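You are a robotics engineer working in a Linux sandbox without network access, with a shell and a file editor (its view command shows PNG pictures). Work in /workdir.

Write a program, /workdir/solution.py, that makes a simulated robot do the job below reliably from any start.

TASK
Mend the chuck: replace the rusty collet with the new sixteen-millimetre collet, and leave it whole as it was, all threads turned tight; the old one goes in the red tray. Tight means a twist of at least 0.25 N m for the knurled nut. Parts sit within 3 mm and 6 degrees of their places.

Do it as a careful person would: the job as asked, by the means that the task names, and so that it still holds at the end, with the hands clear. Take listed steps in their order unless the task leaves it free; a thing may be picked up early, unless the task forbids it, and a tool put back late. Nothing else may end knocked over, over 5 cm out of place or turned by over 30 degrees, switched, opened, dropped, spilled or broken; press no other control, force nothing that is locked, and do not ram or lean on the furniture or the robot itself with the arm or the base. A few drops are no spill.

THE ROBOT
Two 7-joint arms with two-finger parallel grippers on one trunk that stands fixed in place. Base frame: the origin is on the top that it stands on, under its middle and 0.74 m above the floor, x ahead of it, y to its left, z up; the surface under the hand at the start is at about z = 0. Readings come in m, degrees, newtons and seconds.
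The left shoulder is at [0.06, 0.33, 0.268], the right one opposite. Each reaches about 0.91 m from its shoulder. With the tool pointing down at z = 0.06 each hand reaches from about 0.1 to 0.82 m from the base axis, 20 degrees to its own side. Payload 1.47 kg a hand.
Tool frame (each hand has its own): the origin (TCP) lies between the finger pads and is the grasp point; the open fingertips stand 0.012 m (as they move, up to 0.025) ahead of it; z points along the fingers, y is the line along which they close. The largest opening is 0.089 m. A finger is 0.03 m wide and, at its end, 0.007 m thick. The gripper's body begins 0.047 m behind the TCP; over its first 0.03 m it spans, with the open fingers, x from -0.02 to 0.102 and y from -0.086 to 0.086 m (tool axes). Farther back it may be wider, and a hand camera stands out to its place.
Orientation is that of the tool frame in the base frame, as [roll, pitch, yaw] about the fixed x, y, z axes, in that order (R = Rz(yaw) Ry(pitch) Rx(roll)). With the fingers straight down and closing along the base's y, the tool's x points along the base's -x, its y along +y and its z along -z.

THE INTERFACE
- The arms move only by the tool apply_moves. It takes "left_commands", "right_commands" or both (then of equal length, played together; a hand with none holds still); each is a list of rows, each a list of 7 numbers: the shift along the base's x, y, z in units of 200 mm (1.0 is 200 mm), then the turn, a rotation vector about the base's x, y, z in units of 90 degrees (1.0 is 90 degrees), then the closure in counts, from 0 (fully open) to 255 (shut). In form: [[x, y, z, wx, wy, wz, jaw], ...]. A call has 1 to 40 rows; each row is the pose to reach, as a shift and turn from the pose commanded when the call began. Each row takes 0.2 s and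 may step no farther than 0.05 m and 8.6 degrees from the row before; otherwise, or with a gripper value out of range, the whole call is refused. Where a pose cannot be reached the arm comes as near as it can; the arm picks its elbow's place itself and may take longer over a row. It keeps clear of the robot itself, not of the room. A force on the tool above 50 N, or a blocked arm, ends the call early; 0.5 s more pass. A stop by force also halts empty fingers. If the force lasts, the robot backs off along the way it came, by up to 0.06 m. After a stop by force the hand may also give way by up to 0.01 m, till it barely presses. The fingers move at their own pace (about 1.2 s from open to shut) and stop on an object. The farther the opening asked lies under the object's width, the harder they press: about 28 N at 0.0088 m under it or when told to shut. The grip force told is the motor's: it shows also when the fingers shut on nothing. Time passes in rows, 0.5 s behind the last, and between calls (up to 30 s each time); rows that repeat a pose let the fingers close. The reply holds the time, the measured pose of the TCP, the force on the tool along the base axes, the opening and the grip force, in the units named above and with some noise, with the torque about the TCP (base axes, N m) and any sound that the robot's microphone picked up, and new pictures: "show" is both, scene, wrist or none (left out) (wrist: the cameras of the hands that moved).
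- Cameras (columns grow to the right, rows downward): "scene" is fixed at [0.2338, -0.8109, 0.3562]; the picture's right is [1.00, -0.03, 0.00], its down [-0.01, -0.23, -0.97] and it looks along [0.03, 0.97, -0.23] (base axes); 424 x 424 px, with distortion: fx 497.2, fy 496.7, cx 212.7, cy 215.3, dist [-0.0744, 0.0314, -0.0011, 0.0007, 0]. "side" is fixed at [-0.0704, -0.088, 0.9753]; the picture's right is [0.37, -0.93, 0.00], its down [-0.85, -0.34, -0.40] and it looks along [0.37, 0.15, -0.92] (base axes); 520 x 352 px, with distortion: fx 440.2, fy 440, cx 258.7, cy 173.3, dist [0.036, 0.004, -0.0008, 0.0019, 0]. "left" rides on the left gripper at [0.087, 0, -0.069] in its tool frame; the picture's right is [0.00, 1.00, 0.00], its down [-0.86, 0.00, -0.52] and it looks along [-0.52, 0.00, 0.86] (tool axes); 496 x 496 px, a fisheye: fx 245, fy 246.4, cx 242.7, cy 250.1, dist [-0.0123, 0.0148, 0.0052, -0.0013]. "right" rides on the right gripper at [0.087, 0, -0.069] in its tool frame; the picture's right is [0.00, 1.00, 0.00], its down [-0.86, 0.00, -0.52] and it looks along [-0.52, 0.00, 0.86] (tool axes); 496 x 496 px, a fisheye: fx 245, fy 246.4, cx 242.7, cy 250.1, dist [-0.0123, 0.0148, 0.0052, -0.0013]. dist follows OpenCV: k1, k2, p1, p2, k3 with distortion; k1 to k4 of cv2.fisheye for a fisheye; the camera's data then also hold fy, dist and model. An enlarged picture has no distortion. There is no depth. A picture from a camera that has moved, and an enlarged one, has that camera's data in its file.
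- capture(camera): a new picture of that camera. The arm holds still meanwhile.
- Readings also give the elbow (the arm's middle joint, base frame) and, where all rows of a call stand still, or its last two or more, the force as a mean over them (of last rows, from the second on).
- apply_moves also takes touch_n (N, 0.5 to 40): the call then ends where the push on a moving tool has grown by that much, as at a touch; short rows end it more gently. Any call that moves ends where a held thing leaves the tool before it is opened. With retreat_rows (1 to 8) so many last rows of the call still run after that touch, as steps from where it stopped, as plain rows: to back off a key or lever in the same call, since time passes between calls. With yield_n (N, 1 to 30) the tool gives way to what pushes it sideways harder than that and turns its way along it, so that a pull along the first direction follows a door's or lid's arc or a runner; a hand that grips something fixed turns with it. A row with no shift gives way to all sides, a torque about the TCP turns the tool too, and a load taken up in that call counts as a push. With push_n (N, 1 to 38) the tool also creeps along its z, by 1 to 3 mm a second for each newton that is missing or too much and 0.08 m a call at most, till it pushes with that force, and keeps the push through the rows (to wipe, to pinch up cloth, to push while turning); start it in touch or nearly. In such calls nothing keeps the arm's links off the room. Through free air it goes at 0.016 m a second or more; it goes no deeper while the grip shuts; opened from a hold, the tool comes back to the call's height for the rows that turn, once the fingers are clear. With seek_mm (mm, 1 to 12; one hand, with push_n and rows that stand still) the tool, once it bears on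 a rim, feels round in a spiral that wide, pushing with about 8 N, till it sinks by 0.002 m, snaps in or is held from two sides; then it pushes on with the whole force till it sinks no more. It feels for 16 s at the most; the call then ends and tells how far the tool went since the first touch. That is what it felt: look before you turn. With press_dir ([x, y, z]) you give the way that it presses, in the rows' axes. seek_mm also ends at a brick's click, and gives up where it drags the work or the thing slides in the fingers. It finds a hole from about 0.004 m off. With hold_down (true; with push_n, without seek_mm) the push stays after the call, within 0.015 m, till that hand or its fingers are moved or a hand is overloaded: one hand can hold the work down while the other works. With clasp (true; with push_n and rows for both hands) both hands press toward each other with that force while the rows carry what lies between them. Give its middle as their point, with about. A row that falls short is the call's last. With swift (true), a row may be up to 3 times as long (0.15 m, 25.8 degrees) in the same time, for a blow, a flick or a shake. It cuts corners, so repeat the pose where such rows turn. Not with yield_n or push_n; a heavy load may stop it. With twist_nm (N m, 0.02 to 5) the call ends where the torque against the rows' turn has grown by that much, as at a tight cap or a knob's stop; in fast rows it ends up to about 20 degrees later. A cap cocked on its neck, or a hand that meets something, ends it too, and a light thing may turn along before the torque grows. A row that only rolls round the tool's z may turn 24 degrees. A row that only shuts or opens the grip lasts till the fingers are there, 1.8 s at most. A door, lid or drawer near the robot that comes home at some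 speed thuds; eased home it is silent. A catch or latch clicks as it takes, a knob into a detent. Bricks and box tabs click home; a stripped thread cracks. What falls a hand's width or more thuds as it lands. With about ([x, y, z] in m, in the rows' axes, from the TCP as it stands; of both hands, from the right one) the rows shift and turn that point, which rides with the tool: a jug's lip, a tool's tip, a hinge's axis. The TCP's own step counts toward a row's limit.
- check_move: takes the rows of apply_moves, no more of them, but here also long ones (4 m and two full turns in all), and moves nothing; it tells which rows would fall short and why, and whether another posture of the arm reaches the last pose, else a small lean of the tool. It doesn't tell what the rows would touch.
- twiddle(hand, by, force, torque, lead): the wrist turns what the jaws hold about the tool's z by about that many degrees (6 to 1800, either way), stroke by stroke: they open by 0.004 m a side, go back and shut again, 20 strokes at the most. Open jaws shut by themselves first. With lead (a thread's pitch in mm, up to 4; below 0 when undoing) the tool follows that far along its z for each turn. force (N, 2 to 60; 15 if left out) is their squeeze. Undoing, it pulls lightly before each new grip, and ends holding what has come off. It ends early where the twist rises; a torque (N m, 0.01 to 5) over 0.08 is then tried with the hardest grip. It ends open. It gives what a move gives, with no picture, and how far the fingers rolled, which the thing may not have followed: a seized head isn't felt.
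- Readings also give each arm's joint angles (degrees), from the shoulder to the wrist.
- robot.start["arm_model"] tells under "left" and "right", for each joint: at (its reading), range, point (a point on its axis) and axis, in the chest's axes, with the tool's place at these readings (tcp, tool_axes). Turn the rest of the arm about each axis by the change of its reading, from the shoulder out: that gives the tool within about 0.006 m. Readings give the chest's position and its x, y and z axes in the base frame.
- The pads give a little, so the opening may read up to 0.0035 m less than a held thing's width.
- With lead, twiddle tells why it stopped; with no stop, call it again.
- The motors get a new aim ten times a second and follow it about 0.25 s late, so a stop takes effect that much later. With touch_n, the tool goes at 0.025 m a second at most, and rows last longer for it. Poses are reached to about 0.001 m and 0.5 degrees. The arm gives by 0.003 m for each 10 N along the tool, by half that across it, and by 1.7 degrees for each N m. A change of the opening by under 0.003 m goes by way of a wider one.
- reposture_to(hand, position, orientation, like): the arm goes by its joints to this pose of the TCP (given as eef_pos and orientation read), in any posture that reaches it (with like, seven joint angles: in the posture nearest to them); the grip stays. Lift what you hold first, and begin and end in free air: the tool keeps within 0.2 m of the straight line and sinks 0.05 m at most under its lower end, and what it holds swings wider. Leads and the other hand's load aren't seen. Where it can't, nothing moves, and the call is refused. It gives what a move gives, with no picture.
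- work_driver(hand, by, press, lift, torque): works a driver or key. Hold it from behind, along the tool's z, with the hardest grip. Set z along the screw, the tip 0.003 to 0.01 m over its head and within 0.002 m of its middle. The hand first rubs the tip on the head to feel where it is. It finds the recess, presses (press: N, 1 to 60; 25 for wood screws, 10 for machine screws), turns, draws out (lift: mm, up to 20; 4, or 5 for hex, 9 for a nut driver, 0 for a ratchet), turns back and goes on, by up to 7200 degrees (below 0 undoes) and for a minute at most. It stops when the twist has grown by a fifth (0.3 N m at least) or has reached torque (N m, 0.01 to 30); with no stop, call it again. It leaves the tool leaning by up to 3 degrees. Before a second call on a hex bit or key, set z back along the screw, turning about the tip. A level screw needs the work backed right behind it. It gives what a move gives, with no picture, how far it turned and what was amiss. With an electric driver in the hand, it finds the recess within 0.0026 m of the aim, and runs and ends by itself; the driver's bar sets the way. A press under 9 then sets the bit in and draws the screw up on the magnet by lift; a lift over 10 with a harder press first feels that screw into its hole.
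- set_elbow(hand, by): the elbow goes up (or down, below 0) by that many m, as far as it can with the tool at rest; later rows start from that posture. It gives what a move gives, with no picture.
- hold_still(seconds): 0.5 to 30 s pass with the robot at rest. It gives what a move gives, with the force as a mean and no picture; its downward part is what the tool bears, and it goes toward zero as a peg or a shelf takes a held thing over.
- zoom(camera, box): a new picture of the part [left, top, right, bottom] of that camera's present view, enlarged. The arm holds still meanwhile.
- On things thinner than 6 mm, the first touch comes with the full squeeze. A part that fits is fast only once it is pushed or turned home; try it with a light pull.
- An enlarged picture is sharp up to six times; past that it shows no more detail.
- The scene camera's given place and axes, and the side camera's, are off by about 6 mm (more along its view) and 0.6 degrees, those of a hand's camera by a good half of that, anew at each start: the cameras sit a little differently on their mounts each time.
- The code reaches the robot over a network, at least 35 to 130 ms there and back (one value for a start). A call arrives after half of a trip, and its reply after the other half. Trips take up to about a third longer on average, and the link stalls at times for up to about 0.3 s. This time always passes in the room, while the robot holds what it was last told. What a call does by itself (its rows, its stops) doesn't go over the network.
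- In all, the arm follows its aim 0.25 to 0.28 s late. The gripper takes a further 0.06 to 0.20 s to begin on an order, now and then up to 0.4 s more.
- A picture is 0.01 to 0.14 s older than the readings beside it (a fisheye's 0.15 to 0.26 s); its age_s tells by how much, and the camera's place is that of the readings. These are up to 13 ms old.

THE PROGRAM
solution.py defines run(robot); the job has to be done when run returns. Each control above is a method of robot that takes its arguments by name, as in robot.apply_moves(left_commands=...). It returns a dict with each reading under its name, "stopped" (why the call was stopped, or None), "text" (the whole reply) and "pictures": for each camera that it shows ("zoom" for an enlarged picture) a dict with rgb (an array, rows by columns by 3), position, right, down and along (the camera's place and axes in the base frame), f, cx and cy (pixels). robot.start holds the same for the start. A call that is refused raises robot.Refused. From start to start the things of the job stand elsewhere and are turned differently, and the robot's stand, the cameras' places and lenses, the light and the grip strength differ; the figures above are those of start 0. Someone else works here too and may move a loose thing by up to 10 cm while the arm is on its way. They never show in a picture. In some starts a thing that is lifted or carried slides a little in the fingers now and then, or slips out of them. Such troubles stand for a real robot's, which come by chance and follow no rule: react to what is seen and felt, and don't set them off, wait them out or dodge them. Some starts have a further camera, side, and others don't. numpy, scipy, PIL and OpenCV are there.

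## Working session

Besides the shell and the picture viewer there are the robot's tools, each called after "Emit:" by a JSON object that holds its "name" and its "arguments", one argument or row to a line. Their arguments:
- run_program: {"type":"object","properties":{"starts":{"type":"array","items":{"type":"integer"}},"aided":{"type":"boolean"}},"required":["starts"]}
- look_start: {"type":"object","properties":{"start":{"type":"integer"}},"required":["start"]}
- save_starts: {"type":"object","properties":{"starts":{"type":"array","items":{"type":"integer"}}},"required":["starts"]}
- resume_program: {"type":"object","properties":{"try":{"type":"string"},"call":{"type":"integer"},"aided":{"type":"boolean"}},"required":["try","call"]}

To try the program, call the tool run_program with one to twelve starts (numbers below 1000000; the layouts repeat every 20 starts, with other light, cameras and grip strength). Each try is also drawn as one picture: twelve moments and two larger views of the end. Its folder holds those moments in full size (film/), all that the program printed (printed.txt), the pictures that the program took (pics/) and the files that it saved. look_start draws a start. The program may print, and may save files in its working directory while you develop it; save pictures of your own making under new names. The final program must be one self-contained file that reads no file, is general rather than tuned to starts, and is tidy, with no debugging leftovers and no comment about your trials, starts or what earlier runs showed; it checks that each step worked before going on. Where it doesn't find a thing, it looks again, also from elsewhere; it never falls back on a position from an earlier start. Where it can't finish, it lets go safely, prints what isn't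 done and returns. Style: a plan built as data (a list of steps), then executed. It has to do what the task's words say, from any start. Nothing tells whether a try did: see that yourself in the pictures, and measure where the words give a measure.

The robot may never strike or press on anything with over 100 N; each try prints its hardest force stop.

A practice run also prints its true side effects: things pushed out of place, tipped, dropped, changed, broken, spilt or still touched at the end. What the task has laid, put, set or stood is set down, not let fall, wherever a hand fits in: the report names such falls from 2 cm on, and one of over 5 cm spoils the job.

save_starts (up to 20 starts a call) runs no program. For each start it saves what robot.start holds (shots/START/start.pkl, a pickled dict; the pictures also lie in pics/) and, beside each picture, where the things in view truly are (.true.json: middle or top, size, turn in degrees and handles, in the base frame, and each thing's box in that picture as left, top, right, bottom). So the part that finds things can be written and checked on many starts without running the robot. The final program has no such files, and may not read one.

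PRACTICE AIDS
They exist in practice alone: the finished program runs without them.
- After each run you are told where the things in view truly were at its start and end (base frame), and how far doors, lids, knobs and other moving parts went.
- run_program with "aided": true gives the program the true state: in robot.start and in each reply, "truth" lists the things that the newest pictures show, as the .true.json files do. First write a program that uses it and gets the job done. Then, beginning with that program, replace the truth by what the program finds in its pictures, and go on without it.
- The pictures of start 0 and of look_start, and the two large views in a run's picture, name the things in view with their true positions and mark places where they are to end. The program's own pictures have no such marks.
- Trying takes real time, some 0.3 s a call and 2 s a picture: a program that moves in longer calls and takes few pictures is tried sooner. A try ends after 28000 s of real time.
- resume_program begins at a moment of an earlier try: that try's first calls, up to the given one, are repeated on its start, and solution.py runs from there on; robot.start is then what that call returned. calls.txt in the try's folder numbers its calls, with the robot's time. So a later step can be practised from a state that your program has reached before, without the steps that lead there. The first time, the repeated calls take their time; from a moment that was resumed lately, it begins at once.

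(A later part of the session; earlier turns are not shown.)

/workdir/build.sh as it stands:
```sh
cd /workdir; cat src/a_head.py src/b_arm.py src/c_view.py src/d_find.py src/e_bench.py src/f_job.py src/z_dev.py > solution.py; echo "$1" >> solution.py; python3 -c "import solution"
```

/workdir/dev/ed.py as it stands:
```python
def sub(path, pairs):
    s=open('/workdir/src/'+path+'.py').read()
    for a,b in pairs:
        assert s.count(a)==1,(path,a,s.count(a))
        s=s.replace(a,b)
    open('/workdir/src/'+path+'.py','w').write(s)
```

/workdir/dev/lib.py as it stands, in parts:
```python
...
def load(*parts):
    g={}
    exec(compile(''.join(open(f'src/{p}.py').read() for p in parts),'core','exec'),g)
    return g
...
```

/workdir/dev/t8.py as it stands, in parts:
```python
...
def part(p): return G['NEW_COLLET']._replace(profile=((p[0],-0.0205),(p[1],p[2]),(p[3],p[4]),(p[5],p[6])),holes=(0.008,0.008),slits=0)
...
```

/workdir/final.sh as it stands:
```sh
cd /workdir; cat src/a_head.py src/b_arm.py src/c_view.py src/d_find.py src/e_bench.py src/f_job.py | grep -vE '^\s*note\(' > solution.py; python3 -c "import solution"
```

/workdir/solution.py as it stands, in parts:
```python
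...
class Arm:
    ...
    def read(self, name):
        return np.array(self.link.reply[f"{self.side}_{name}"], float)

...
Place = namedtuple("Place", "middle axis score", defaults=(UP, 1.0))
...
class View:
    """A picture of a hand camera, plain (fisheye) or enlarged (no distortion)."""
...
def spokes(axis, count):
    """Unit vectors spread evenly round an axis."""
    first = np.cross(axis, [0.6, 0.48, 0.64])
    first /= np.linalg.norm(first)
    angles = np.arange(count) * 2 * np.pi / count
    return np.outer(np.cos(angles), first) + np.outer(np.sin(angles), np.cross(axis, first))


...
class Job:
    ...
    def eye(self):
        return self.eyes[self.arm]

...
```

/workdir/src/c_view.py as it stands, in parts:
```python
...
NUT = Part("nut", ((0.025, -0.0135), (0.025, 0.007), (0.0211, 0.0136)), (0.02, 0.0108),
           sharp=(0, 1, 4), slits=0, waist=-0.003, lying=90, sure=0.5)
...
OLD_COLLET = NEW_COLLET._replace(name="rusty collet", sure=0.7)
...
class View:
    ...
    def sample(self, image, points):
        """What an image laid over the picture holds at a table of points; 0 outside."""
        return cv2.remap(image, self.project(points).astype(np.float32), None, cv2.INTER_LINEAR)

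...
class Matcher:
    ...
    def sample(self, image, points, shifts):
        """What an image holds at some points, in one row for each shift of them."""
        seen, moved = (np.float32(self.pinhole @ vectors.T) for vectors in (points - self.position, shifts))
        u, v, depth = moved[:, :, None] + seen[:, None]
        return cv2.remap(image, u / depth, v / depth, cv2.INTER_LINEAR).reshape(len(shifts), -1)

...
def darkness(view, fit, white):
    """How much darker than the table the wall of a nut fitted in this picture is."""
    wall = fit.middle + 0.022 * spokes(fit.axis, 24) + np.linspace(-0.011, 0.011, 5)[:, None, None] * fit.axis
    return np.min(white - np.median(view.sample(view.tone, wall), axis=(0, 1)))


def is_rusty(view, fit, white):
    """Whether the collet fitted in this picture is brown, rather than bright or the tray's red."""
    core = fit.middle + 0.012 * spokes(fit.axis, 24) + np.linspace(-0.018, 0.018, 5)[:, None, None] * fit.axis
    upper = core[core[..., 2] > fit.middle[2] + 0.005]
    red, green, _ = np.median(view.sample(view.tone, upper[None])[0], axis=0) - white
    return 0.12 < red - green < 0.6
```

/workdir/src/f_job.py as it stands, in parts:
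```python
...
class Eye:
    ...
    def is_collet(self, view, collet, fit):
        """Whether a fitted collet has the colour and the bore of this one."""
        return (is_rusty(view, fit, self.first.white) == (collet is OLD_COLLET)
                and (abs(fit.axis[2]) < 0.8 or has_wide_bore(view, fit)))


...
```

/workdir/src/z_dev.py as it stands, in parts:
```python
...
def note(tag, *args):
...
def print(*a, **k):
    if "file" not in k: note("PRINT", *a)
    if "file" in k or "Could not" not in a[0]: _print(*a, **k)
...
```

```bash
cd /workdir && sed -n 1,330p src/f_job.py
```

```text
# ---------------------------------------------------------------- the job

PITCH, STROKE = 0.0015, 270                  # of the thread; one turn of the wrist
TIGHT, PROOFS = 0.33, 3                      # a twist in N m, and how often it has to be read
PULL, LIFT = 0.012, 0.04                     # of a held part: to try whether it is free; from and over its place
PATIENCE = 3000                              # seconds after which a failed step is not tried again
TRAVEL_HEIGHTS = (0.115, 0.15, 0.18, 0.22, 0.28, 0.35)
LOOKOUTS = (                                 # how far each arm swings towards the other for an overview
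    {"left": 15, "right": 30}, {"left": 55, "right": 0}, {"left": 0, "right": 60}, {"left": -10, "right": -8})
NUT_HOLD = Hold.on(NUT, UP, Pose(None, 0, 0))


class Eye:
    """The camera on one hand."""

    def __init__(self, arm):
        self.arm = arm
        self.lens = View(arm.link.reply["pictures"][arm.side])
        self.lens_from = arm.read("eef_pos"), arm.axes()
        self.error = np.zeros(3)     # of its mounting, in the tool frame
        self.chuck = None            # where the chuck is by this arm's readings
        self.first = None            # its first overview

    def overview(self):
        arm = self.arm
        picture = arm.link.call("capture", camera=arm.side)["pictures"][arm.side]
        view = Overview(picture, arm.axes() @ self.error, self.first and self.first.white)
        self.first = self.first or view
        for side in (-1, 1):
            finger = [(x, side * (arm.gap() / 2 + y), z) for x in (-0.016, 0.016)
                      for y, z in ((0, 0.025), (0.012, 0.025), (0, -0.04), (0.03, -0.04))]
            view.hide(arm.read("eef_pos") + np.array(finger) @ arm.axes().T)
        return view

    def close_up(self, point, size=0.1):
        """An enlarged picture of a square this wide round a point."""
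        arm, (origin, axes) = self.arm, self.lens_from
        point = origin + axes @ arm.axes().T @ (point - arm.read("eef_pos"))
        side = len(self.lens.tone)
        half = np.clip(self.lens.pixels_per_metre(point) * size / 2, side / 12, side / 3)
        middle = np.clip(self.lens.project(point), half, side - 1 - half)
        box = [int(v) for v in (*(middle - half), *(middle + half))]
        return View(arm.link.call("zoom", camera=arm.side, box=box)["pictures"]["zoom"], arm.axes() @ self.error)

    def is_collet(self, view, collet, fit):
        """Whether a fitted collet has the colour and the bore of this one."""
        return (is_rusty(view, fit, self.first.white) == (collet is OLD_COLLET)
                and (abs(fit.axis[2]) < 0.8 or has_wide_bore(view, fit)))


class Job:
    """The steps of the repair and the checks on them."""

    def __init__(self, robot):
        self.link = Link(robot)
        self.arms = self.right, self.left = Arm(self.link, "right"), Arm(self.link, "left")
        self.eyes = {arm: Eye(arm) for arm in self.arms}
        self.bench = Bench(self.arms)
        self.planner = Planner(self.bench)
        self.arm = self.right        # the one at work
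        self.hold = None             # on the part in its fingers
        self.seen = {}               # where each part was last seen or left
        self.misled = {part: [] for part in (NUT, OLD_COLLET, NEW_COLLET)}       # where it was not after all

    @property
    def eye(self):
        return self.eyes[self.arm]

    def at_chuck(self, height):
        return Place(level(self.bench.chuck, height))

    def is_upright_on_chuck(self, place, slack):
        return apart(place.middle, self.bench.chuck) < slack and angle_between(place.axis, UP) < 7

    # ------------------------------------------------------------ getting about

    def lookout(self, arm, inward, reach=0.33):
        """A pose high over the table, swung so far from straight ahead towards the other arm."""
        return Pose(arm.base + reach * unit(inward * arm.sign) + 0.42 * UP, inward * arm.sign, 0.0)

    def faults(self, arm, hold, stations):
        """How much room a way through some stations lacks, and how many poses on it strain the arm."""
        way = arm.through(stations, 0.02)
        centres, radii = arm.balls(way, hold.gap() if hold else WIDEST)
        if hold:
            centres, radii = np.hstack([centres, [[hold.place(pose).middle] for pose in way]]), np.r_[radii, 0.022]
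        spindle_top = NUT_TOP if not hold else COLLET_TOP if hold.part is NUT else SOCKET_RIM
        room = np.min(self.bench.clearance(arm, centres, radii, spindle_top))
        return max(0.003 - room, 0), np.count_nonzero(~arm.reaches(way))

    def travel(self, goal, arm=None):
        """Go to a pose over the table by the lowest way that is clear and easy for the arm."""
        arm = arm or self.arm
        hold = self.hold if arm is self.arm else None
        if not hold:
            if arm.is_tangled():
                arm.rise()
                arm.reposture(self.lookout(arm, arm.inward(arm.pose().point)))
            arm.opening = WIDEST
        arm.centre_elbow()
        start, ways = arm.pose(), []
        if apart(start.point, goal.point) < 0.04:
            ways.append((start, goal))
        for height in TRAVEL_HEIGHTS:
            first, last = (pose.at(max(pose.point[2], height)) for pose in (start, goal))
            ways += [(first, last), (first, first._replace(lean=0), last._replace(lean=0), last)]
        stations = min(ways, key=lambda stations: self.faults(arm, hold, stations))
        arm.move(*stations, goal, stride=0.025 if hold else 0.04)

    def take_over(self, arm, points):
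        """Let an arm work at these points, with the other one parked out of its way."""
        other = self.left if arm is self.right else self.right
        points = points + [arm.pose().ahead(-WRIST_BACK)]
        park = max(self.lookout(other, 10), self.lookout(other, 3, 0.42),
                   key=lambda park: min(0.22, *(apart(park.point, point) for point in points)))
        if np.linalg.norm(other.pose().point - park.point) > 0.04:
            self.travel(park, other)
        self.arm = arm
        if self.eye.chuck is not None:
            self.bench.chuck = self.eye.chuck

    def turning_arm(self):
        """Put an arm to work that can turn the nut through whole strokes."""
        point = level(self.bench.chuck, NUT_TOP)
        for arm in sorted(self.arms, key=lambda arm: (apart(point, arm.base) > 0.48, arm is not self.arm)):
            ends = [Pose(point, arm.outward(point) + way * STROKE / 2, 0) for way in (-1, 1)]
            if arm.reaches(ends + [pose.backed() for pose in ends]).all():
                self.take_over(arm, [point])
                return arm
        raise Trouble("no hand can turn the nut")

    # ------------------------------------------------------------ looking

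    def measure(self, part, point, reach):
        """The best fit of a part near a point in the working hand's camera; a look-alike scores nothing."""
        view, on_chuck = self.eye.close_up(point, 0.06 + 2 * reach), self.bench.on_chuck(point)
        if on_chuck:
            home = self.at_chuck(NUT_HOME if part is NUT else COLLET_HOME).middle
            axes = [UP, -UP] + [tilted(tilt, heading) for tilt in (15, 35, 60, 85) for heading in range(0, 360, 45)]
            guesses = [Place(home + rise * UP, axis) for rise in (0, 0.006, 0.013, 0.021) for axis in axes]
            fit = fit_freely(view, part, fit_part(view, part, guesses, 0.01))
        else:
            near = np.linalg.norm(view.position - point) < 0.25          # heights cannot be told from afar
            floor = self.bench.floor(point[None])
            fit = fit_resting(view, part, point, {floor, 0.0, near * BLOCK_TOP}, reach)
            if 0.45 < fit.score / part.sure < 1.2:
                middle, axis, score = fit_propped(view, part, point, floor, reach, fit)
                if score > max(fit.score + 0.25 * part.sure, part.sure):
                    fit = Place(middle if near else view.in_line(middle, floor + extent(part, -axis[2])), axis, score)
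        note("see", part.name, fit, view, point, reach)
        printed = self.bench.off_leaflet(fit.middle) < -0.005
        if printed or part.slits and not self.eye.is_collet(view, part, fit):
            note("wrong kind")
            return fit._replace(score=0.0)
        if part.slits and on_chuck and fit.middle[2] < COLLET_HOME + 0.003 and self.is_upright_on_chuck(fit, 0.008):
            return Place(home, UP, fit.score)        # the socket centres a collet that is this deep in it
        return fit

    def recognise(self, part, point, reach=0.018):
        """The place of a part if the working hand's camera clearly shows it near a point, else None."""
        fit = self.measure(part, point, reach)
        if fit.score < part.sure:
            return None
        self.seen[part] = fit.middle
        return fit

    def look_on_chuck(self, part):
        """The place of a part if it is on the chuck, else None."""
        arm, middle = self.arm, self.at_chuck(NUT_HOME).middle
        if apart(arm.pose().point, middle) < 0.01 and abs(arm.pose().lean) < 2:
            heading = arm.pose().heading
        else:
            heading = self.turning_arm().outward(middle)
        self.travel(Pose(level(self.bench.chuck, 0.147), heading, 0))
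        return self.recognise(part, middle)

    def likely_points(self, part):
        """Points on the table where a part may be, judged from where the working hand is."""
        view, bench, near, first = self.eye.overview(), self.bench, self.seen.get(part), self.eye.first
        bench.tray = find_tray([view]) or bench.tray
        if bench.leaflet:
            view.hide(leaflet_corners(bench.leaflet, 0.05))      # a part may lie against its foot
        changes = find_changes(first, view)[:6] if np.linalg.norm(first.position - view.position) < 0.03 else []
        bench.remember(view)
        view.hide(post_corners(bench.chuck, 0.03, NUT_TOP))
        view.taken *= 1 - cv2.dilate(np.maximum(view.blue, view.red), np.ones((7, 7)))
        quality = {NUT: "black", OLD_COLLET: "rust", NEW_COLLET: "taken"}[part]
        blobs = find_blobs([view], quality, 0.018, span(part) / 2, bench.chuck if near is None else near)[:5]
        note("points", np.round(changes, 2)[:, :2].tolist() if changes else None)
        tried = [self.seen[other] for other in self.seen if other is not part and not bench.on_chuck(self.seen[other])]
        for point in ([] if near is None or bench.on_chuck(near) else [near]) + blobs[:1] + changes + blobs[1:]:
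            if all(apart(point, other) > 0.012 for other in tried):
                tried.append(point)
                yield level(point, 0.018)

    def sightings(self, part):
        """Fits of a part, first on the chuck if it may be there and then all over the table."""
        near = self.seen.get(part, self.bench.chuck)
        if part in self.seen and apart(near, self.bench.chuck) < 0.07:
            yield self.look_on_chuck(part)
        arms = sorted(self.arms, key=lambda arm: apart(near, arm.base) - 0.15 * (arm is self.arm))
        for swings, arm in product(LOOKOUTS, arms):
            pose = self.lookout(arm, swings[arm.side])
            self.take_over(arm, [pose.point])
            self.travel(pose)
            for point in self.likely_points(part):
                yield self.measure(part, point, 0.024)

    def find(self, part):
        """The place of a part: the first sure one, else the likeliest that a closer look has not ruled out."""
        best, best_trust = None, 0.0
        for fit in filter(None, self.sightings(part)):
            trust = fit.score * 0.8 ** sum(apart(fit.middle, point) < 0.03 for point in self.misled[part])
            if fit.score > 0.72 * part.sure and trust > best_trust:
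                best, best_trust = fit, trust
            if best_trust > part.sure:
                break
        if not best:
            raise Trouble(f"the {part.name} is nowhere to be seen")
        self.seen[part] = best.middle
        return best

    def look_in_hand(self):
        """Measure how the held part sits now, for it may have slid or swung between the pads."""
        hold, axes, tcp = self.hold, self.arm.axes(), self.arm.read("eef_pos")
        part, place = hold.part, hold.place(self.arm.pose())
        view, waist = self.eye.close_up(place.middle, 0.09), place.middle + part.waist * place.axis
        swings = Rotation.from_rotvec(np.outer(range(-90, 91, 6), axes[:, 1]), degrees=True).apply(place.axis)
        guesses = [Place(waist - part.waist * axis, axis) for axis in swings]
        moved = fit_part(view, part, guesses, 0.012, axes.T[::2], axes.T[1:2])
        moved, kept = (fit_part(view, part, [guess], 0.001, axes.T) for guess in (moved, place))
        fit = moved if moved.score > 1.12 * kept.score else kept
        note("in hand", part.name, fit, view, place.middle, place.axis, round(kept.score, 2), round(moved.score, 2))
        if fit.score > part.sure:
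            self.hold = Hold(part, axes.T @ (fit.middle - tcp), axes.T @ fit.axis)

    def tray_has_moved(self):
        tray = find_tray([self.eye.overview()])
        note("tray", self.bench.tray, tray)
        if tray and apart(tray.point, self.bench.tray.point) > 0.025:
            self.bench.tray = tray
            return True
        return False

    # ------------------------------------------------------------ holding

    def holds(self):
        return self.hold and self.hold.fills(self.arm.gap())

    def close(self, hold):
        gap = self.arm.set_fingers(0.0)
        note("gap", gap, self.arm.read("gripper_force"), self.arm.read("ft_force"))
        if not hold.fills(gap):
            raise Trouble(f"the fingers closed to {gap:.3f} m, not on the {hold.part.name}")

    def reach_for(self, pose, hold):
        """Bring the fingers round a part, giving up at an early touch."""
        arm = self.arm
        arm.opening = hold.opening()
        arm.move(pose.backed())
        if not arm.feel(pose.point - arm.pose().point, 4):
            arm.settle(pose)
        elif np.linalg.norm(pose.point - arm.pose().point) > 0.009:
            raise Trouble("the fingers met something on the way in")

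    def pick(self, pose, hold):
        """Grip a part and lift it gently."""
        self.planner.failed.append(pose)
        self.reach_for(pose, hold)
        self.close(hold)
        self.planner.failed.pop()
        self.hold = hold._replace(offset=hold.offset + [1, 0, 1] * ((pose.point - self.arm.pose().point) @ pose.axes()))
        self.lift(PULL)

    def lift(self, height):
        if self.arm.feel(height * UP, 12):
            raise Trouble(f"the {self.hold.part.name} does not come along: {self.link.reply['stopped']}")

    def carry(self, goals):
        """Take the held part to over one of the goals; gives the pose that sets it down there, and the goal."""
        arm, part = self.arm, self.hold.part
        self.lift(LIFT - PULL)
        for _ in range(4):
            slant = self.hold.slant
            stance = next(iter(self.planner.stances(arm, part, goals(), slant)), None)
            if not stance:
                raise Trouble(f"the {part.name} cannot be set down as it is held")
            goal = stance.place
            self.take_over(arm, [goal.middle, stance.pose.ahead(-WRIST_BACK)])
            self.travel(self.hold.pose(stance.pose, goal.middle).shifted(LIFT * UP))
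            if not self.holds():
                raise Trouble(f"the {part.name} has left the fingers")
            self.look_in_hand()
            swung = angle_between(slant, self.hold.slant) > 6
            if not swung and not (self.bench.in_tray(goal.middle) and self.tray_has_moved()):
                lean = stance.pose.lean - np.degrees(np.cross(self.hold.slant, stance.hold.slant)[1])
                return self.hold.pose(stance.pose._replace(lean=lean), goal.middle), goal
        raise Trouble(f"the {part.name} does not keep still in the fingers")

    def put(self, goals):
        """Set the held part down at one of the goals, and tell which."""
        arm, part = self.arm, self.hold.part
        pose, goal = self.carry(goals)
        arm.move(pose.shifted(LIFT * UP), stride=0.02)
        touched = any(arm.feel(pose.point + z * UP - arm.pose().point, 4) for z in (0.012, -0.008, -0.04))
        note("lower", arm.pose().point - pose.point, arm.pose().lean, arm.read("ft_force"))
        self.bench.taken[cells_near(goal.middle, 0.025)] = 1
        if not self.holds():
            raise Trouble(f"the {part.name} has left the fingers")
        if not touched or arm.pose().point[2] > pose.point[2] + 0.011:
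            raise Trouble(f"the {part.name} did not come to rest where it should")
        self.release()
        return goal

    def release(self):
        arm = self.arm
        if self.hold:
            self.seen[self.hold.part] = self.hold.place(arm.pose()).middle
        self.hold = None
        arm.set_fingers(min(arm.gap() + SLACK, WIDEST))
        arm.move(arm.pose().backed(), stride=0.02)

    def bring(self, part, place, goals):
        """Take a part to one of the goals, standing it up or handing it over on the table if need be."""
        for _ in range(8):
            self.bench.mind_clutter(place.middle)
            move = self.planner.next_move(part, place, goals(), self.arm)
            if not move:
```

```bash
cd /workdir && sed -n 330,600p src/f_job.py; cat src/z_dev.py; ls dev
```

```text
            if not move:
                self.misled[part].append(place.middle)
                raise Trouble(f"no hand gets at the {part.name}")
            _, arm, grip, goal = move
            final = any(np.array_equal(goal.middle, end.middle) for end in goals())
            note("move", arm.side, grip.pose, goal, final)
            self.planner.failed.append(grip.pose)        # unless the hand gets there and sees the part
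            self.take_over(arm, [place.middle, goal.middle, grip.pose.ahead(-WRIST_BACK)])
            self.travel(grip.pose.backed())
            planned, place = place, self.recognise(part, place.middle) or self.recognise(part, place.middle, 0.035)
            if not place:
                self.misled[part].append(planned.middle)
                raise Trouble(f"the {part.name} is no longer where it was")
            self.planner.failed.pop()
            if apart(place.middle, planned.middle) < 0.012 and angle_between(place.axis, planned.axis) < 12:
                turn = wrap(bearing(place.axis) - bearing(planned.axis)) if lies(place) else 0
                pose = grip.pose._replace(heading=grip.pose.heading + turn)
                hold = grip.hold.kept_over(grip.floor, pose, place.middle)
                self.pick(hold.pose(pose, place.middle), hold)
                place = self.put(goals if final else lambda: [goal])
                if final:
                    return
        raise Trouble(f"the {part.name} does not stay as it is put")

    def set_aside(self):
        """Set the held part down on bare table, upright if it can be."""
        arm, (part, _, slant) = self.arm, self.hold
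        self.bench.mind_clutter(self.bench.chuck)
        for axes in ([UP], resting_axes(part, 45)):
            stances = self.planner.stances(arm, part, self.planner.spare_places(part, axes, 4, 0.05), slant)
            if stances:
                return self.put(lambda: [stances[0].place])
        raise Trouble(f"there is no room for the {part.name}")

    def let_go(self):
        """Get out of a trouble with empty hands."""
        arm = self.arm
        try:
            if self.holds() and not arm.feel(PULL * UP, 12):
                self.set_aside()
        except Trouble as trouble:
            print(f"Could not set the part aside: {trouble}.")
        for _ in range(3):
            if not self.holds() or arm.feel(-0.12 * UP, 4):
                break
        if self.hold or arm.pose().point[2] < 0.14:
            self.release()

    # ------------------------------------------------------------ the thread

    def round_nut(self, height, turn):
        """The pose for gripping the nut on the chuck, turned so far from the arm's own direction."""
        middle = self.at_chuck(height).middle
        return NUT_HOLD.pose(Pose(middle, self.arm.outward(middle) + turn, 0), middle)

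    def grip_nut(self, height, turn):
        pose = self.round_nut(height, turn)
        self.travel(pose.backed())
        self.reach_for(pose, NUT_HOLD)
        self.close(NUT_HOLD)

    def regrip_nut(self, height, turn):
        """Let the nut go, turn the hand and grip it again."""
        arm, pose = self.arm, self.round_nut(height, turn)
        arm.set_fingers(NUT_HOLD.opening())
        arm.roll(turn - wrap(arm.pose().heading - arm.outward(pose.point)))
        arm.settle(pose)
        self.close(NUT_HOLD)

    def nut_comes_off(self):
        """Whether a light pull lifts the gripped nut."""
        if not self.arm.feel(PULL * UP, 7):
            self.hold = NUT_HOLD
        return self.hold

    def unscrew(self, place):
        """Turn the nut back until it is free."""
        arm, height = self.turning_arm(), place.middle[2]
        self.grip_nut(height, -STROKE / 2)
        if not self.is_home(place, 0, NUT_LOOSE - 0.002) and self.nut_comes_off():
            return
        for _ in range(10):
            rise = np.clip(NUT_LOOSE - height, 0, PITCH * STROKE / 360)
            arm.roll(STROKE, rise)
            note("stroke", arm.read("ft_force"), arm.read("moment")[2], arm.link.reply["stopped"])
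            height += rise
            if rise < 0.001 and self.nut_comes_off():
                return
            self.regrip_nut(height, -STROKE / 2)
        raise Trouble("the nut does not come off its thread")

    # ------------------------------------------------------------ the steps

    def survey(self):
        for arm in self.arms:
            arm.rise()
        bench = self.bench
        for swings in LOOKOUTS:
            for arm in sorted(self.arms, key=lambda arm: swings[arm.side]):
                arm.reposture(self.lookout(arm, swings[arm.side]))
            views = [self.eyes[arm].overview() for arm in self.arms]
            bench.leaflet = bench.leaflet or find_leaflet(views)
            bench.tray = bench.tray or find_tray(views)
            for view in views[::-1]:
                bench.remember(view)
            for point in find_chuck(views)[:3] if bench.chuck is None else ():
                guess = Place(level(point, NUT_HOME))
                view = self.eyes[min(self.arms, key=lambda arm: apart(arm.pose().point, point))].close_up(guess.middle)
                fit = fit_part(view, NUT, [guess], 0.02)
                note("chuck", "nut", fit, view)
                if fit.score > NUT.sure:
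                    bench.chuck = level(fit.middle)
                    break
            if bench.chuck is not None and bench.tray and bench.leaflet:
                break
        if bench.chuck is None or not bench.tray:
            raise Trouble("the chuck or the tray is nowhere to be seen")
        self.seen[NUT] = self.seen[OLD_COLLET] = bench.chuck
        bench.mind_clutter(bench.chuck)

    def calibrate(self):
        """Measure the chuck's axis and each camera's mounting error by looking at the nut from three sides."""
        for arm in (self.left, self.right):
            eye, guess = self.eyes[arm], self.at_chuck(NUT_HOME)
            rounds = [[Pose(level(guess.middle, 0.147), arm.outward(guess.middle) + turn, lean)
                       for turn in (spread, 0, -spread)] for lean, spread in ((0, 100), (10, 60), (20, 45))]
            poses = next((poses for poses in rounds if arm.reaches(poses).all()), None)
            if eye.chuck is not None or not poses:
                continue
            self.take_over(arm, [guess.middle])
            equations, measured = [], []
            for pose in poses:
                self.travel(pose)
                view = eye.close_up(guess.middle)
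                fit = fit_freely(view, NUT, fit_part(view, NUT, [guess], 0.018), NO_TURN)
                note("calibrate", "nut", fit, view)
                equations.append(np.c_[np.eye(3)[:, :2], -arm.axes()])
                measured.append(fit.middle - NUT_HOME * UP)
            equations, measured = np.vstack(equations), np.hstack(measured)
            solution = np.linalg.lstsq(equations, measured, rcond=None)[0]
            note("calibrated", solution, np.abs(equations @ solution - measured).max())
            if np.abs(equations @ solution - measured).max() > 0.0015:
                raise Trouble("the pictures of the chuck disagree")
            self.bench.chuck = eye.chuck = level(solution)
            eye.error = solution[2:]
            eye.first.position += self.lookout(arm, LOOKOUTS[0][arm.side]).axes() @ eye.error

    def find_new_collet(self):
        self.bench.fixtures = self.bench.taken_but_for(self.find(NEW_COLLET).middle)

    def take_nut_off(self):
        place = self.find(NUT)
        if self.bench.on_chuck(place.middle):
            self.unscrew(place)
            self.set_aside()

    def chuck_is_open(self):
        return self.look_on_chuck(OLD_COLLET)

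    def tray_places(self):
        tray = self.bench.tray
        axes = [UP, -UP] + [tilted(OLD_COLLET.lying, tray.yaw + turn) for turn in range(0, 360, 90)]
        return [resting(OLD_COLLET, level(tray.point, TRAY_FLOOR), axis) for axis in axes]

    def scrap_old_collet(self):
        place = self.find(OLD_COLLET)
        if not self.bench.in_tray(place.middle):
            self.bring(OLD_COLLET, place, self.tray_places)

    def old_collet_in_tray(self):
        return self.bench.in_tray(self.find(OLD_COLLET).middle)

    def is_home(self, place, low, high):
        """Whether a place is on the chuck's axis and between two heights."""
        return place and self.is_upright_on_chuck(place, 0.0028) and low < place.middle[2] < high

    def seat_new_collet(self):
        place = self.find(NEW_COLLET)
        if not self.is_home(place, COLLET_HOME - 0.002, COLLET_HOME + 0.002):
            self.bring(NEW_COLLET, place, lambda: [self.at_chuck(COLLET_HOME)])

    def new_collet_seated(self):
        return self.is_home(self.look_on_chuck(NEW_COLLET), COLLET_HOME - 0.002, COLLET_HOME + 0.002)

    def put_nut_on(self):
        place = self.find(NUT)
        if not self.bench.on_chuck(place.middle) or angle_between(place.axis, UP) > 20:
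            self.bring(NUT, place, lambda: [self.at_chuck(NUT_LOOSE)])
        self.turning_arm()
        self.grip_nut(NUT_LOOSE + 0.001, 0)
        self.regrip_nut(NUT_LOOSE + 0.001, 90)
        self.release()

    def nut_is_on(self):
        return self.is_home(self.look_on_chuck(NUT), NUT_HOME - 0.003, NUT_LOOSE + 0.002)

    def screw_nut_tight(self):
        arm, height, proofs = self.turning_arm(), self.seen[NUT][2], 0
        self.grip_nut(height, STROKE / 2)
        for _ in range(10):
            heading, fall = arm.pose().heading, np.clip(height - NUT_HOME, 0, PITCH * STROKE / 360)
            stopped = arm.roll(-STROKE, -fall, 22.5 if height > NUT_HOME + 0.002 else 9, twist_nm=0.12)
            turned = (heading - arm.pose().heading + 20) % 360 - 20
            note("stroke", turned, arm.read("ft_force"), arm.read("moment")[2], stopped)
            height -= fall * turned / STROKE
            for _ in np.arange(turned, STROKE, 3) if stopped else ():
                arm.roll(-3)
                twist = abs(arm.read("moment")[2])
                note("twist", twist)
                proofs += twist >= TIGHT
                if proofs == PROOFS:
                    print(f"The nut is turned tight with {twist:.2f} N m.")
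                    return self.release()
            self.regrip_nut(height, STROKE / 2)
        raise Trouble("the nut does not get tight")

    def nut_is_home(self):
        return self.is_home(self.look_on_chuck(NUT), NUT_HOME - 0.003, NUT_HOME + 0.0022)

    def withdraw(self):
        self.travel(self.lookout(self.arm, self.arm.inward(self.bench.chuck) - 20))

    def hands_are_clear(self):
        return all(arm.pose().point[2] > LEAFLET_TOP + FINGER_TIP for arm in self.arms)


Step = namedtuple("Step", "what act check attempts")

PLAN = [
    Step("find the chuck and the tray", Job.survey, None, 2),
    Step("measure the chuck with both hands' cameras", Job.calibrate, None, 3),
    Step("find the new collet", Job.find_new_collet, None, 2),
    Step("unscrew the nut and set it aside", Job.take_nut_off, Job.chuck_is_open, 8),
    Step("put the rusty collet in the red tray", Job.scrap_old_collet, Job.old_collet_in_tray, 20),
    Step("seat the new collet in the chuck", Job.seat_new_collet, Job.new_collet_seated, 20),
    Step("put the nut on its thread", Job.put_nut_on, Job.nut_is_on, 20),
    Step("turn the nut tight", Job.screw_nut_tight, Job.nut_is_home, 3),
    Step("take the hands clear", Job.withdraw, Job.hands_are_clear, 2),
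]


def carry_out(job, step):
    """Do a step until its check holds; tells whether it did."""
    for _ in range(step.attempts):
        try:
            note("step", step.what)
            step.act(job)
            if step.check is None or step.check(job):
                return True
            print(f"Could not {step.what}: it does not look right.")
        except Trouble as trouble:
            print(f"Could not {step.what}: {trouble}.")
            try:
                job.let_go()
            except Trouble as worse:
                print(f"Could not let go: {worse}.")
        if job.link.knocks > 2 or job.link.reply["time"] > PATIENCE:
            break
    return False


def run(robot):
    job = Job(robot)
    for number, step in enumerate(PLAN):
        if not carry_out(job, step):
            job.arm.rise()
            print("Not done: " + "; ".join(step.what for step in PLAN[number:]) + ".")
            return
    print("The chuck is mended.")


# ---- development only
import pickle, traceback
np.set_printoptions(suppress=True, precision=4, linewidth=200)
LOG = []; JOB = []; NAMES = {"nut": "knurled nut", "new collet": "sixteen-millimetre collet", "rusty collet": "rusty collet"}
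def note(tag, *args):
    job = JOB[0]; truth = {t["name"]: t for t in job.link.reply.get("truth") or []}
    text = []
    for a in args:
        if isinstance(a, View): continue
        if isinstance(a, Place):
            text.append(f"{a.middle} ax {np.round(a.axis, 2)} s {a.score:.2f}")
            t = truth.get(NAMES.get(args[0])) if isinstance(args[0], str) else None
            if t and tag != "move": text.append(f"err {np.round((a.middle - t['centre']) * 1e3, 1)} tilt {t['tilt']}")
        elif isinstance(a, Pose): text.append(f"{a.point} h{a.heading:.0f} l{a.lean:.0f}")
        else: text.append(str(np.round(a, 4)) if isinstance(a, float) else str(a))
    with open("notes.txt", "a") as f: print(job.link.reply["time"], job.arm.side[0], tag, *text, file=f)
    views = [a for a in args if isinstance(a, View)]
    if views and args[1].score > 0.3:
        LOG.append(dict(tag=tag, time=job.link.reply["time"], name=args[0], fit=tuple(args[1]), pic=views[0].picture, position=views[0].position,
                        truth=truth, tcp=job.arm.read("eef_pos"), axes=job.arm.axes(), white=job.eyes[job.arm].first and job.eyes[job.arm].first.white, extra=args[3:], chuck=job.bench.chuck))
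        with open("log.pkl", "ab") as f: pickle.dump(LOG.pop(), f)
_init = Job.__init__
def _new(self, robot):
    _init(self, robot); JOB.append(self)
Job.__init__ = _new
_call = Link.call
def _logged(self, control, **kw):
    r = _call(self, control, **kw)
    if control in ("apply_moves", "reposture_to", "set_elbow"):
        side = "left" if "left_commands" in kw or kw.get("hand") == "left" else "right"
        with open("joints.txt", "a") as f: print(r["time"], side[0], control[:5], np.round(r[side + "_eef_pos"], 3), np.round(r[side + "_orientation"]), np.round(r[side + "_joint angles"]).astype(int), np.round(r[side + "_elbow"], 2), file=f)
    if control in ("apply_moves", "reposture_to") and r["stopped"] and "as much as was asked" not in r["stopped"]: note("STOP", r["stopped"])
    if control == "apply_moves":
        extra = [l for l in r["text"].split("\n") if l and not l.startswith(("left_", "right_", "chest", "time")) and "stopped" not in l and "allow" not in l and "so far" not in l]
        if extra: note("TEXT", extra)
    return r
Link.call = _logged
_print = print
def print(*a, **k):
    if "file" not in k: note("PRINT", *a)
    if "file" in k or "Could not" not in a[0]: _print(*a, **k)
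_run = run
def run(robot):
    try: _run(robot)
    except Exception:
        note("CRASH", traceback.format_exc()); _print("CRASH", traceback.format_exc()[-300:])

INJECT = 0.0
_follow = Arm.follow
_rng = []
def _slippery(self, poses, **options):
    job = JOB[0]
    if not _rng: _rng.append(np.random.default_rng(int(abs(job.right.chain.tcp.sum() + job.eyes[job.right].lens.position.sum()) * 1e7) + SEED)); _rng.append({})
    rng, count = _rng
    part = job.hold.part if job.hold and self is job.arm else None
    if part and len(poses) > 3 and count.get(part, 0) < LIMIT and rng.random() < INJECT:
        count[part] = count.get(part, 0) + 1
        k = rng.integers(1, len(poses) - 1)
        _follow(self, poses[:k])
        here = self.pose()
        there = here._replace(lean=np.clip(here.lean + rng.uniform(-25, 25), -60, 30))
        if here.point[2] > 0.085 and self.reaches([there])[0] and self.elbows([there])[0][1] < 0.42: _follow(self, self.between(here, there, 0.02))
        self.opening = self.gap() + 0.012
        step = poses[k].point - poses[k - 1].point
        self.play([(step * 0.6, np.zeros(3)), (step * 1.2, np.zeros(3))])
        self.set_fingers(0.0)
        note("INJECTED drop", part.name, here)
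        return "the held thing left the tool"
    return _follow(self, poses, **options)
Arm.follow = _slippery
SEED, LIMIT = 0, 1
_find_new = Job.find_new_collet
def _dump(job):
    _find_new(job); b = job.bench; b.mind_clutter(b.chuck)
    im = np.dstack([b.fixtures * 255, b.fixtures * 255, np.where(b.clutter < 0, 255, b.fixtures * 120)]).astype("u1")
    for t in job.link.reply.get("truth") or []:
        p = np.array(t.get("centre") or t.get("top")); i, j = ((p - GRID[0, 0])[:2] / CELL).astype(int); cv2.circle(im, (int(j), int(i)), 2, (0, 200, 0), -1)
    cv2.imwrite("fixtures.png", im[::-1, ::-1])
PLAN = list(s._replace(act=_dump) if s.act is _find_new else s for s in PLAN)
WEDGE = ()
_carry = Job.carry
_wedged = {}
def _wedge(job, goals):
    part, arm, L = job.hold.part, job.arm, job.bench.leaflet
    if part.name in WEDGE and part not in _wedged and L and goals()[0].middle[2] > 0.06:
        _wedged[part] = 1
        rng = np.random.default_rng(int(abs(job.link.reply["time"]) * 10) + SEED); d = L.yaw + 90
        arm.move(arm.pose().shifted(0.03 * UP), stride=0.02)
        for _ in range(300):
            p = L.point + rng.uniform(-0.108, -0.095) * unit(d) + rng.uniform(-0.17, 0.17) * unit(L.yaw) + rng.uniform(0.04, 0.055) * UP
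            pose = job.hold.pose(Pose(p, d + rng.uniform(-25, 25), rng.uniform(-60, -30)), p)
            firm, soft = job.bench.clearance(arm, *arm.balls([pose], 0.07), NUT_TOP)
            if arm.reaches([pose, pose.backed()]).all() and firm[0] > -0.005 and p[1] < 0.15:
                job.take_over(arm, [p]); job.travel(pose.backed()); arm.feel(pose.point - arm.pose().point, 3)
                arm.set_fingers(arm.gap() + 0.016); note("INJECTED wedge", part.name, pose)
                raise Trouble("the held thing left the tool")
    return _carry(job, goals)
Job.carry = _wedge
FORCE = False
_next = Planner.next_move
_forced = {}
def _force(self, part, start, goals, arm):
    if FORCE and part.slits and lies(start) and part not in _forced:
        _forced[part] = 1; keep = self.failed; h = bearing(start.axis)
        self.failed = 4 * ([Pose(start.middle + a * start.axis + PAD * UP, h, 0) for a in (0.012, 0.024)] + [Pose(start.middle + PAD * UP, h + 90, 0)])
        try: return _next(self, part, start, goals, arm)
        finally: self.failed = keep
    return _next(self, part, start, goals, arm)
Planner.next_move = _force
base.py
e1.py
ed.py
exp_head.py
grid.py
kin.py
leaf.py
lib.py
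mc.py
mont.py
n.sh
plate.py
show.py
stats.py
sum.sh
t1.py
t10.py
t11.py
t12.py
t13.py
t14.py
t15.py
t16.py
t2.py
t3.py
t4.py
t40.py
t5.py
t50.py
t51.py
t52.py
t6.py
t7.py
t8.py
t9.py
```

```bash
cd /workdir && cat dev/ed.py && python3 - <<'EOF'
import sys; sys.path.insert(0,'dev')
from ed import sub
sub('c_view',[('''def darkness(view, fit, white):
    """How much darker than the table the wall of a nut fitted in this picture is."""''','''def is_dark(view, fit, white):
    """Whether the wall of the nut fitted in this picture is darker than the table."""'''),
('''    return np.min(white - np.median(view.sample(view.tone, wall), axis=(0, 1)))
''','''    return np.min(white - np.median(view.sample(view.tone, wall), axis=(0, 1))) > 0.2
''')])
sub('f_job',[('''    def is_collet(self, view, collet, fit):
        """Whether a fitted collet has the colour and the bore of this one."""
        return (is_rusty(view, fit, self.first.white) == (collet is OLD_COLLET)
''','''    def bears_out(self, view, part, fit):
        """Whether what is fitted in a picture has the part's colour and, for a collet, its bore."""
        if part is NUT:
            return is_dark(view, fit, self.first.white)
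        return (is_rusty(view, fit, self.first.white) == (part is OLD_COLLET)
'''),
('''        if printed or part.slits and not self.eye.is_collet(view, part, fit):''','''        if printed or (part.slits or not on_chuck) and not self.eye.bears_out(view, part, fit):''')])
EOF
cat dev/t52.py | head -60; ls runs | tail -5
```

```text
def sub(path, pairs):
    s=open('/workdir/src/'+path+'.py').read()
    for a,b in pairs:
        assert s.count(a)==1,(path,a,s.count(a))
        s=s.replace(a,b)
    open('/workdir/src/'+path+'.py','w').write(s)
import sys; sys.path.insert(0,'/workdir/dev')
from mc import *
for s in map(int,sys.argv[1:]):
  try: arms,b,T=world(s)
  except KeyError: continue
  P=Planner(b); L=b.leaflet; d=L.yaw+90; out=[]
  for part,axis,depth,name in ((NEW_COLLET,-tilted(46,d),-0.099,'ci'),(NEW_COLLET,tilted(40,d),-0.099,'cu'),(NUT,-tilted(35,d+180),-0.107,'ni'),(NUT,tilted(35,d+180),-0.107,'nu'),(NUT,-UP,-0.122,'nf'),(NUT,tilted(90,d+90),-0.115,'nl'),(NEW_COLLET,tilted(83,d+90),-0.107,'cl'),(NEW_COLLET,tilted(83,d),-0.117,'cd')):
    r=name+':'
    for along in (-0.13,0,0.13):
        p=L.point+depth*unit(d)+along*unit(L.yaw); place=resting(part,p,axis)
        b.mind_clutter(p); goal=Place(level(b.chuck,COLLET_HOME if part.slits else NUT_LOOSE))
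        m=P.next_move(part,place,[goal],arms[0])
        r+='X ' if not m else f"{m.arm.side[0]}{wrap(m.grip.pose.heading-d):.0f}/{m.grip.pose.lean:.0f}={m.cost:.2f} "
    out.append(r)
  print(s,*out,flush=True)
049_start119
050_start111
050_start120
050_start123
050_start74
```

```bash
cd /workdir && sh build.sh "" && cat > dev/t60.py <<'EOF'
import sys, pickle, glob
sys.path.insert(0,'/workdir')
import numpy as np
from solution import *
import builtins
rows=[]
for f in sorted(glob.glob('/workdir/runs/*/log.pkl')):
    if int(f.split('/')[-2][:3])<30: continue
    with open(f,'rb') as h:
        while True:
            try: e=pickle.load(h)
            except Exception: break
            if e['name']!='nut' or e['tag']!='see' or e['white'] is None: continue
            t=e['truth'].get('knurled nut')
            fit=Place(*e['fit'])
            if fit.score<0.36 or not t: continue
            err=np.linalg.norm(fit.middle-t['centre'])
            if err>0.012: continue
            v=View(e['pic']); v.position=e['position']
            wall = fit.middle + 0.022 * spokes(fit.axis, 24) + np.linspace(-0.011, 0.011, 5)[:, None, None] * fit.axis
            d=np.min(e['white'] - np.median(v.sample(v.tone, wall), axis=(0, 1)))
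            rows.append((round(float(d),2),f.split('/')[-2],e['time'],np.round(fit.middle,3).tolist(),np.round(fit.axis,1).tolist(),round(fit.score,2),round(float(np.linalg.norm(v.position-fit.middle)),2),round(err,4)))
rows.sort()
builtins.print(len(rows))
for r in rows[:22]: builtins.print(r)
EOF
timeout 500 python3 dev/t60.py
```

```text
465
(0.03, '043_start65', 418.7, [0.403, 0.074, 0.02], [-0.1, -0.3, -0.9], 0.69, 0.5, np.float64(0.0077))
(0.17, '043_start66', 353.6, [0.419, -0.106, 0.014], [0.0, 0.0, -1.0], 0.76, 0.47, np.float64(0.0008))
(0.23, '044_start68', 383.2, [0.421, 0.242, 0.014], [0.0, 0.0, -1.0], 0.69, 0.48, np.float64(0.0016))
(0.25, '038_start16', 439.8, [0.347, -0.144, 0.014], [0.0, 0.0, -1.0], 0.71, 0.48, np.float64(0.0008))
(0.25, '043_start70', 366.1, [0.388, 0.137, 0.014], [0.0, 0.0, -1.0], 0.67, 0.49, np.float64(0.0016))
(0.25, '044_start68', 144.4, [0.421, 0.242, 0.014], [0.0, 0.0, -1.0], 0.69, 0.48, np.float64(0.0013))
(0.27, '044_start68', 447.9, [0.402, 0.237, 0.014], [0.0, -0.0, -1.0], 0.75, 0.49, np.float64(0.0015))
(0.28, '038_start16', 147.6, [0.347, -0.144, 0.014], [0.0, 0.0, -1.0], 0.72, 0.48, np.float64(0.0007))
(0.32, '043_start65', 371.8, [0.422, 0.115, 0.014], [0.0, 0.0, -1.0], 0.69, 0.49, np.float64(0.003))
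(0.37, '042_start58', 138.2, [0.43, -0.038, 0.014], [0.0, 0.0, -1.0], 0.69, 0.49, np.float64(0.001))
(0.37, '042_start58', 240.0, [0.429, -0.038, 0.014], [0.0, 0.0, -1.0], 0.67, 0.48, np.float64(0.0011))
(0.4, '042_start58', 273.8, [0.428, -0.04, 0.014], [0.0, 0.0, -1.0], 0.69, 0.48, np.float64(0.0014))
(0.4, '043_start66', 367.1, [0.419, -0.106, 0.014], [0.0, 0.0, -1.0], 0.73, 0.18, np.float64(0.0011))
(0.44, '044_start78', 332.6, [0.401, -0.263, 0.014], [0.0, 0.0, 1.0], 0.78, 0.5, np.float64(0.0024))
(0.5, '050_start111', 134.0, [0.367, 0.085, 0.014], [0.0, 0.0, 1.0], 0.78, 0.5, np.float64(0.0017))
(0.55, '050_start111', 347.8, [0.367, 0.084, 0.014], [0.0, 0.0, 1.0], 0.78, 0.5, np.float64(0.0015))
(0.56, '049_start111', 134.4, [0.259, -0.094, 0.03], [0.2, 0.2, 1.0], 0.75, 0.59, np.float64(0.0104))
(0.57, '031_start19', 142.0, [0.295, 0.091, 0.014], [0.0, 0.0, 1.0], 0.71, 0.53, np.float64(0.0011))
(0.57, '044_start75', 134.5, [0.481, -0.039, 0.014], [0.0, 0.0, -1.0], 0.68, 0.49, np.float64(0.003))
(0.58, '035_start48', 228.7, [0.363, 0.141, 0.014], [0.0, 0.0, 1.0], 0.79, 0.5, np.float64(0.0038))
(0.58, '038_start16', 500.4, [0.482, -0.217, 0.014], [0.0, 0.0, -1.0], 0.72, 0.49, np.float64(0.0011))
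(0.6, '032_start13', 203.1, [0.34, -0.002, 0.014], [0.0, 0.0, 1.0], 0.72, 0.5, np.float64(0.002))
```

```bash
cd /workdir && python3 - <<'EOF'
import sys; sys.path.insert(0,'dev')
from ed import sub
sub('c_view',[('axis=(0, 1))) > 0.2\n','axis=(0, 1))) > 0.3\n')])
sub('f_job',[('''    def bears_out(self, view, part, fit):
        """Whether what is fitted in a picture has the part's colour and, for a collet, its bore."""
        if part is NUT:
            return is_dark(view, fit, self.first.white)
        return (is_rusty(view, fit, self.first.white) == (part is OLD_COLLET)
''','''    def is_collet(self, view, collet, fit):
        """Whether a fitted collet has the colour and the bore of this one."""
        return (is_rusty(view, fit, self.first.white) == (collet is OLD_COLLET)
'''),
('''        if printed or (part.slits or not on_chuck) and not self.eye.bears_out(view, part, fit):
            note("wrong kind")
            return fit._replace(score=0.0)
''','''        if printed or part.slits and not self.eye.is_collet(view, part, fit):
            note("wrong kind")
            return fit._replace(score=0.0)
        if part is NUT and not on_chuck and not is_dark(view, fit, self.eye.first.white):
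            note("pale")
            return fit._replace(score=0.75 * fit.score)
''')])
EOF
sh final.sh; grep -nE "note\(|truth" solution.py; awk 'length>120' solution.py; python3 -m pyflakes solution.py 2>&1 | head; wc -l solution.py
python3 - <<'EOF'
import re,ast
s=open('/workdir/solution.py').read()
t=ast.parse(s)
names=set()
for n in ast.walk(t):
    if isinstance(n,(ast.FunctionDef,ast.ClassDef)): names.add(n.name)
for n in t.body:
    if isinstance(n,ast.Assign):
        for x in ast.walk(n.targets[0]):
            if isinstance(x,ast.Name): names.add(x.id)
print([n for n in names if len(re.findall(r'\b'+n+r'\b',s))<2])
EOF
cp solution.py old/final_051.py
```

```text
python3.13: No module named pyflakes
1536 solution.py
['run']
```

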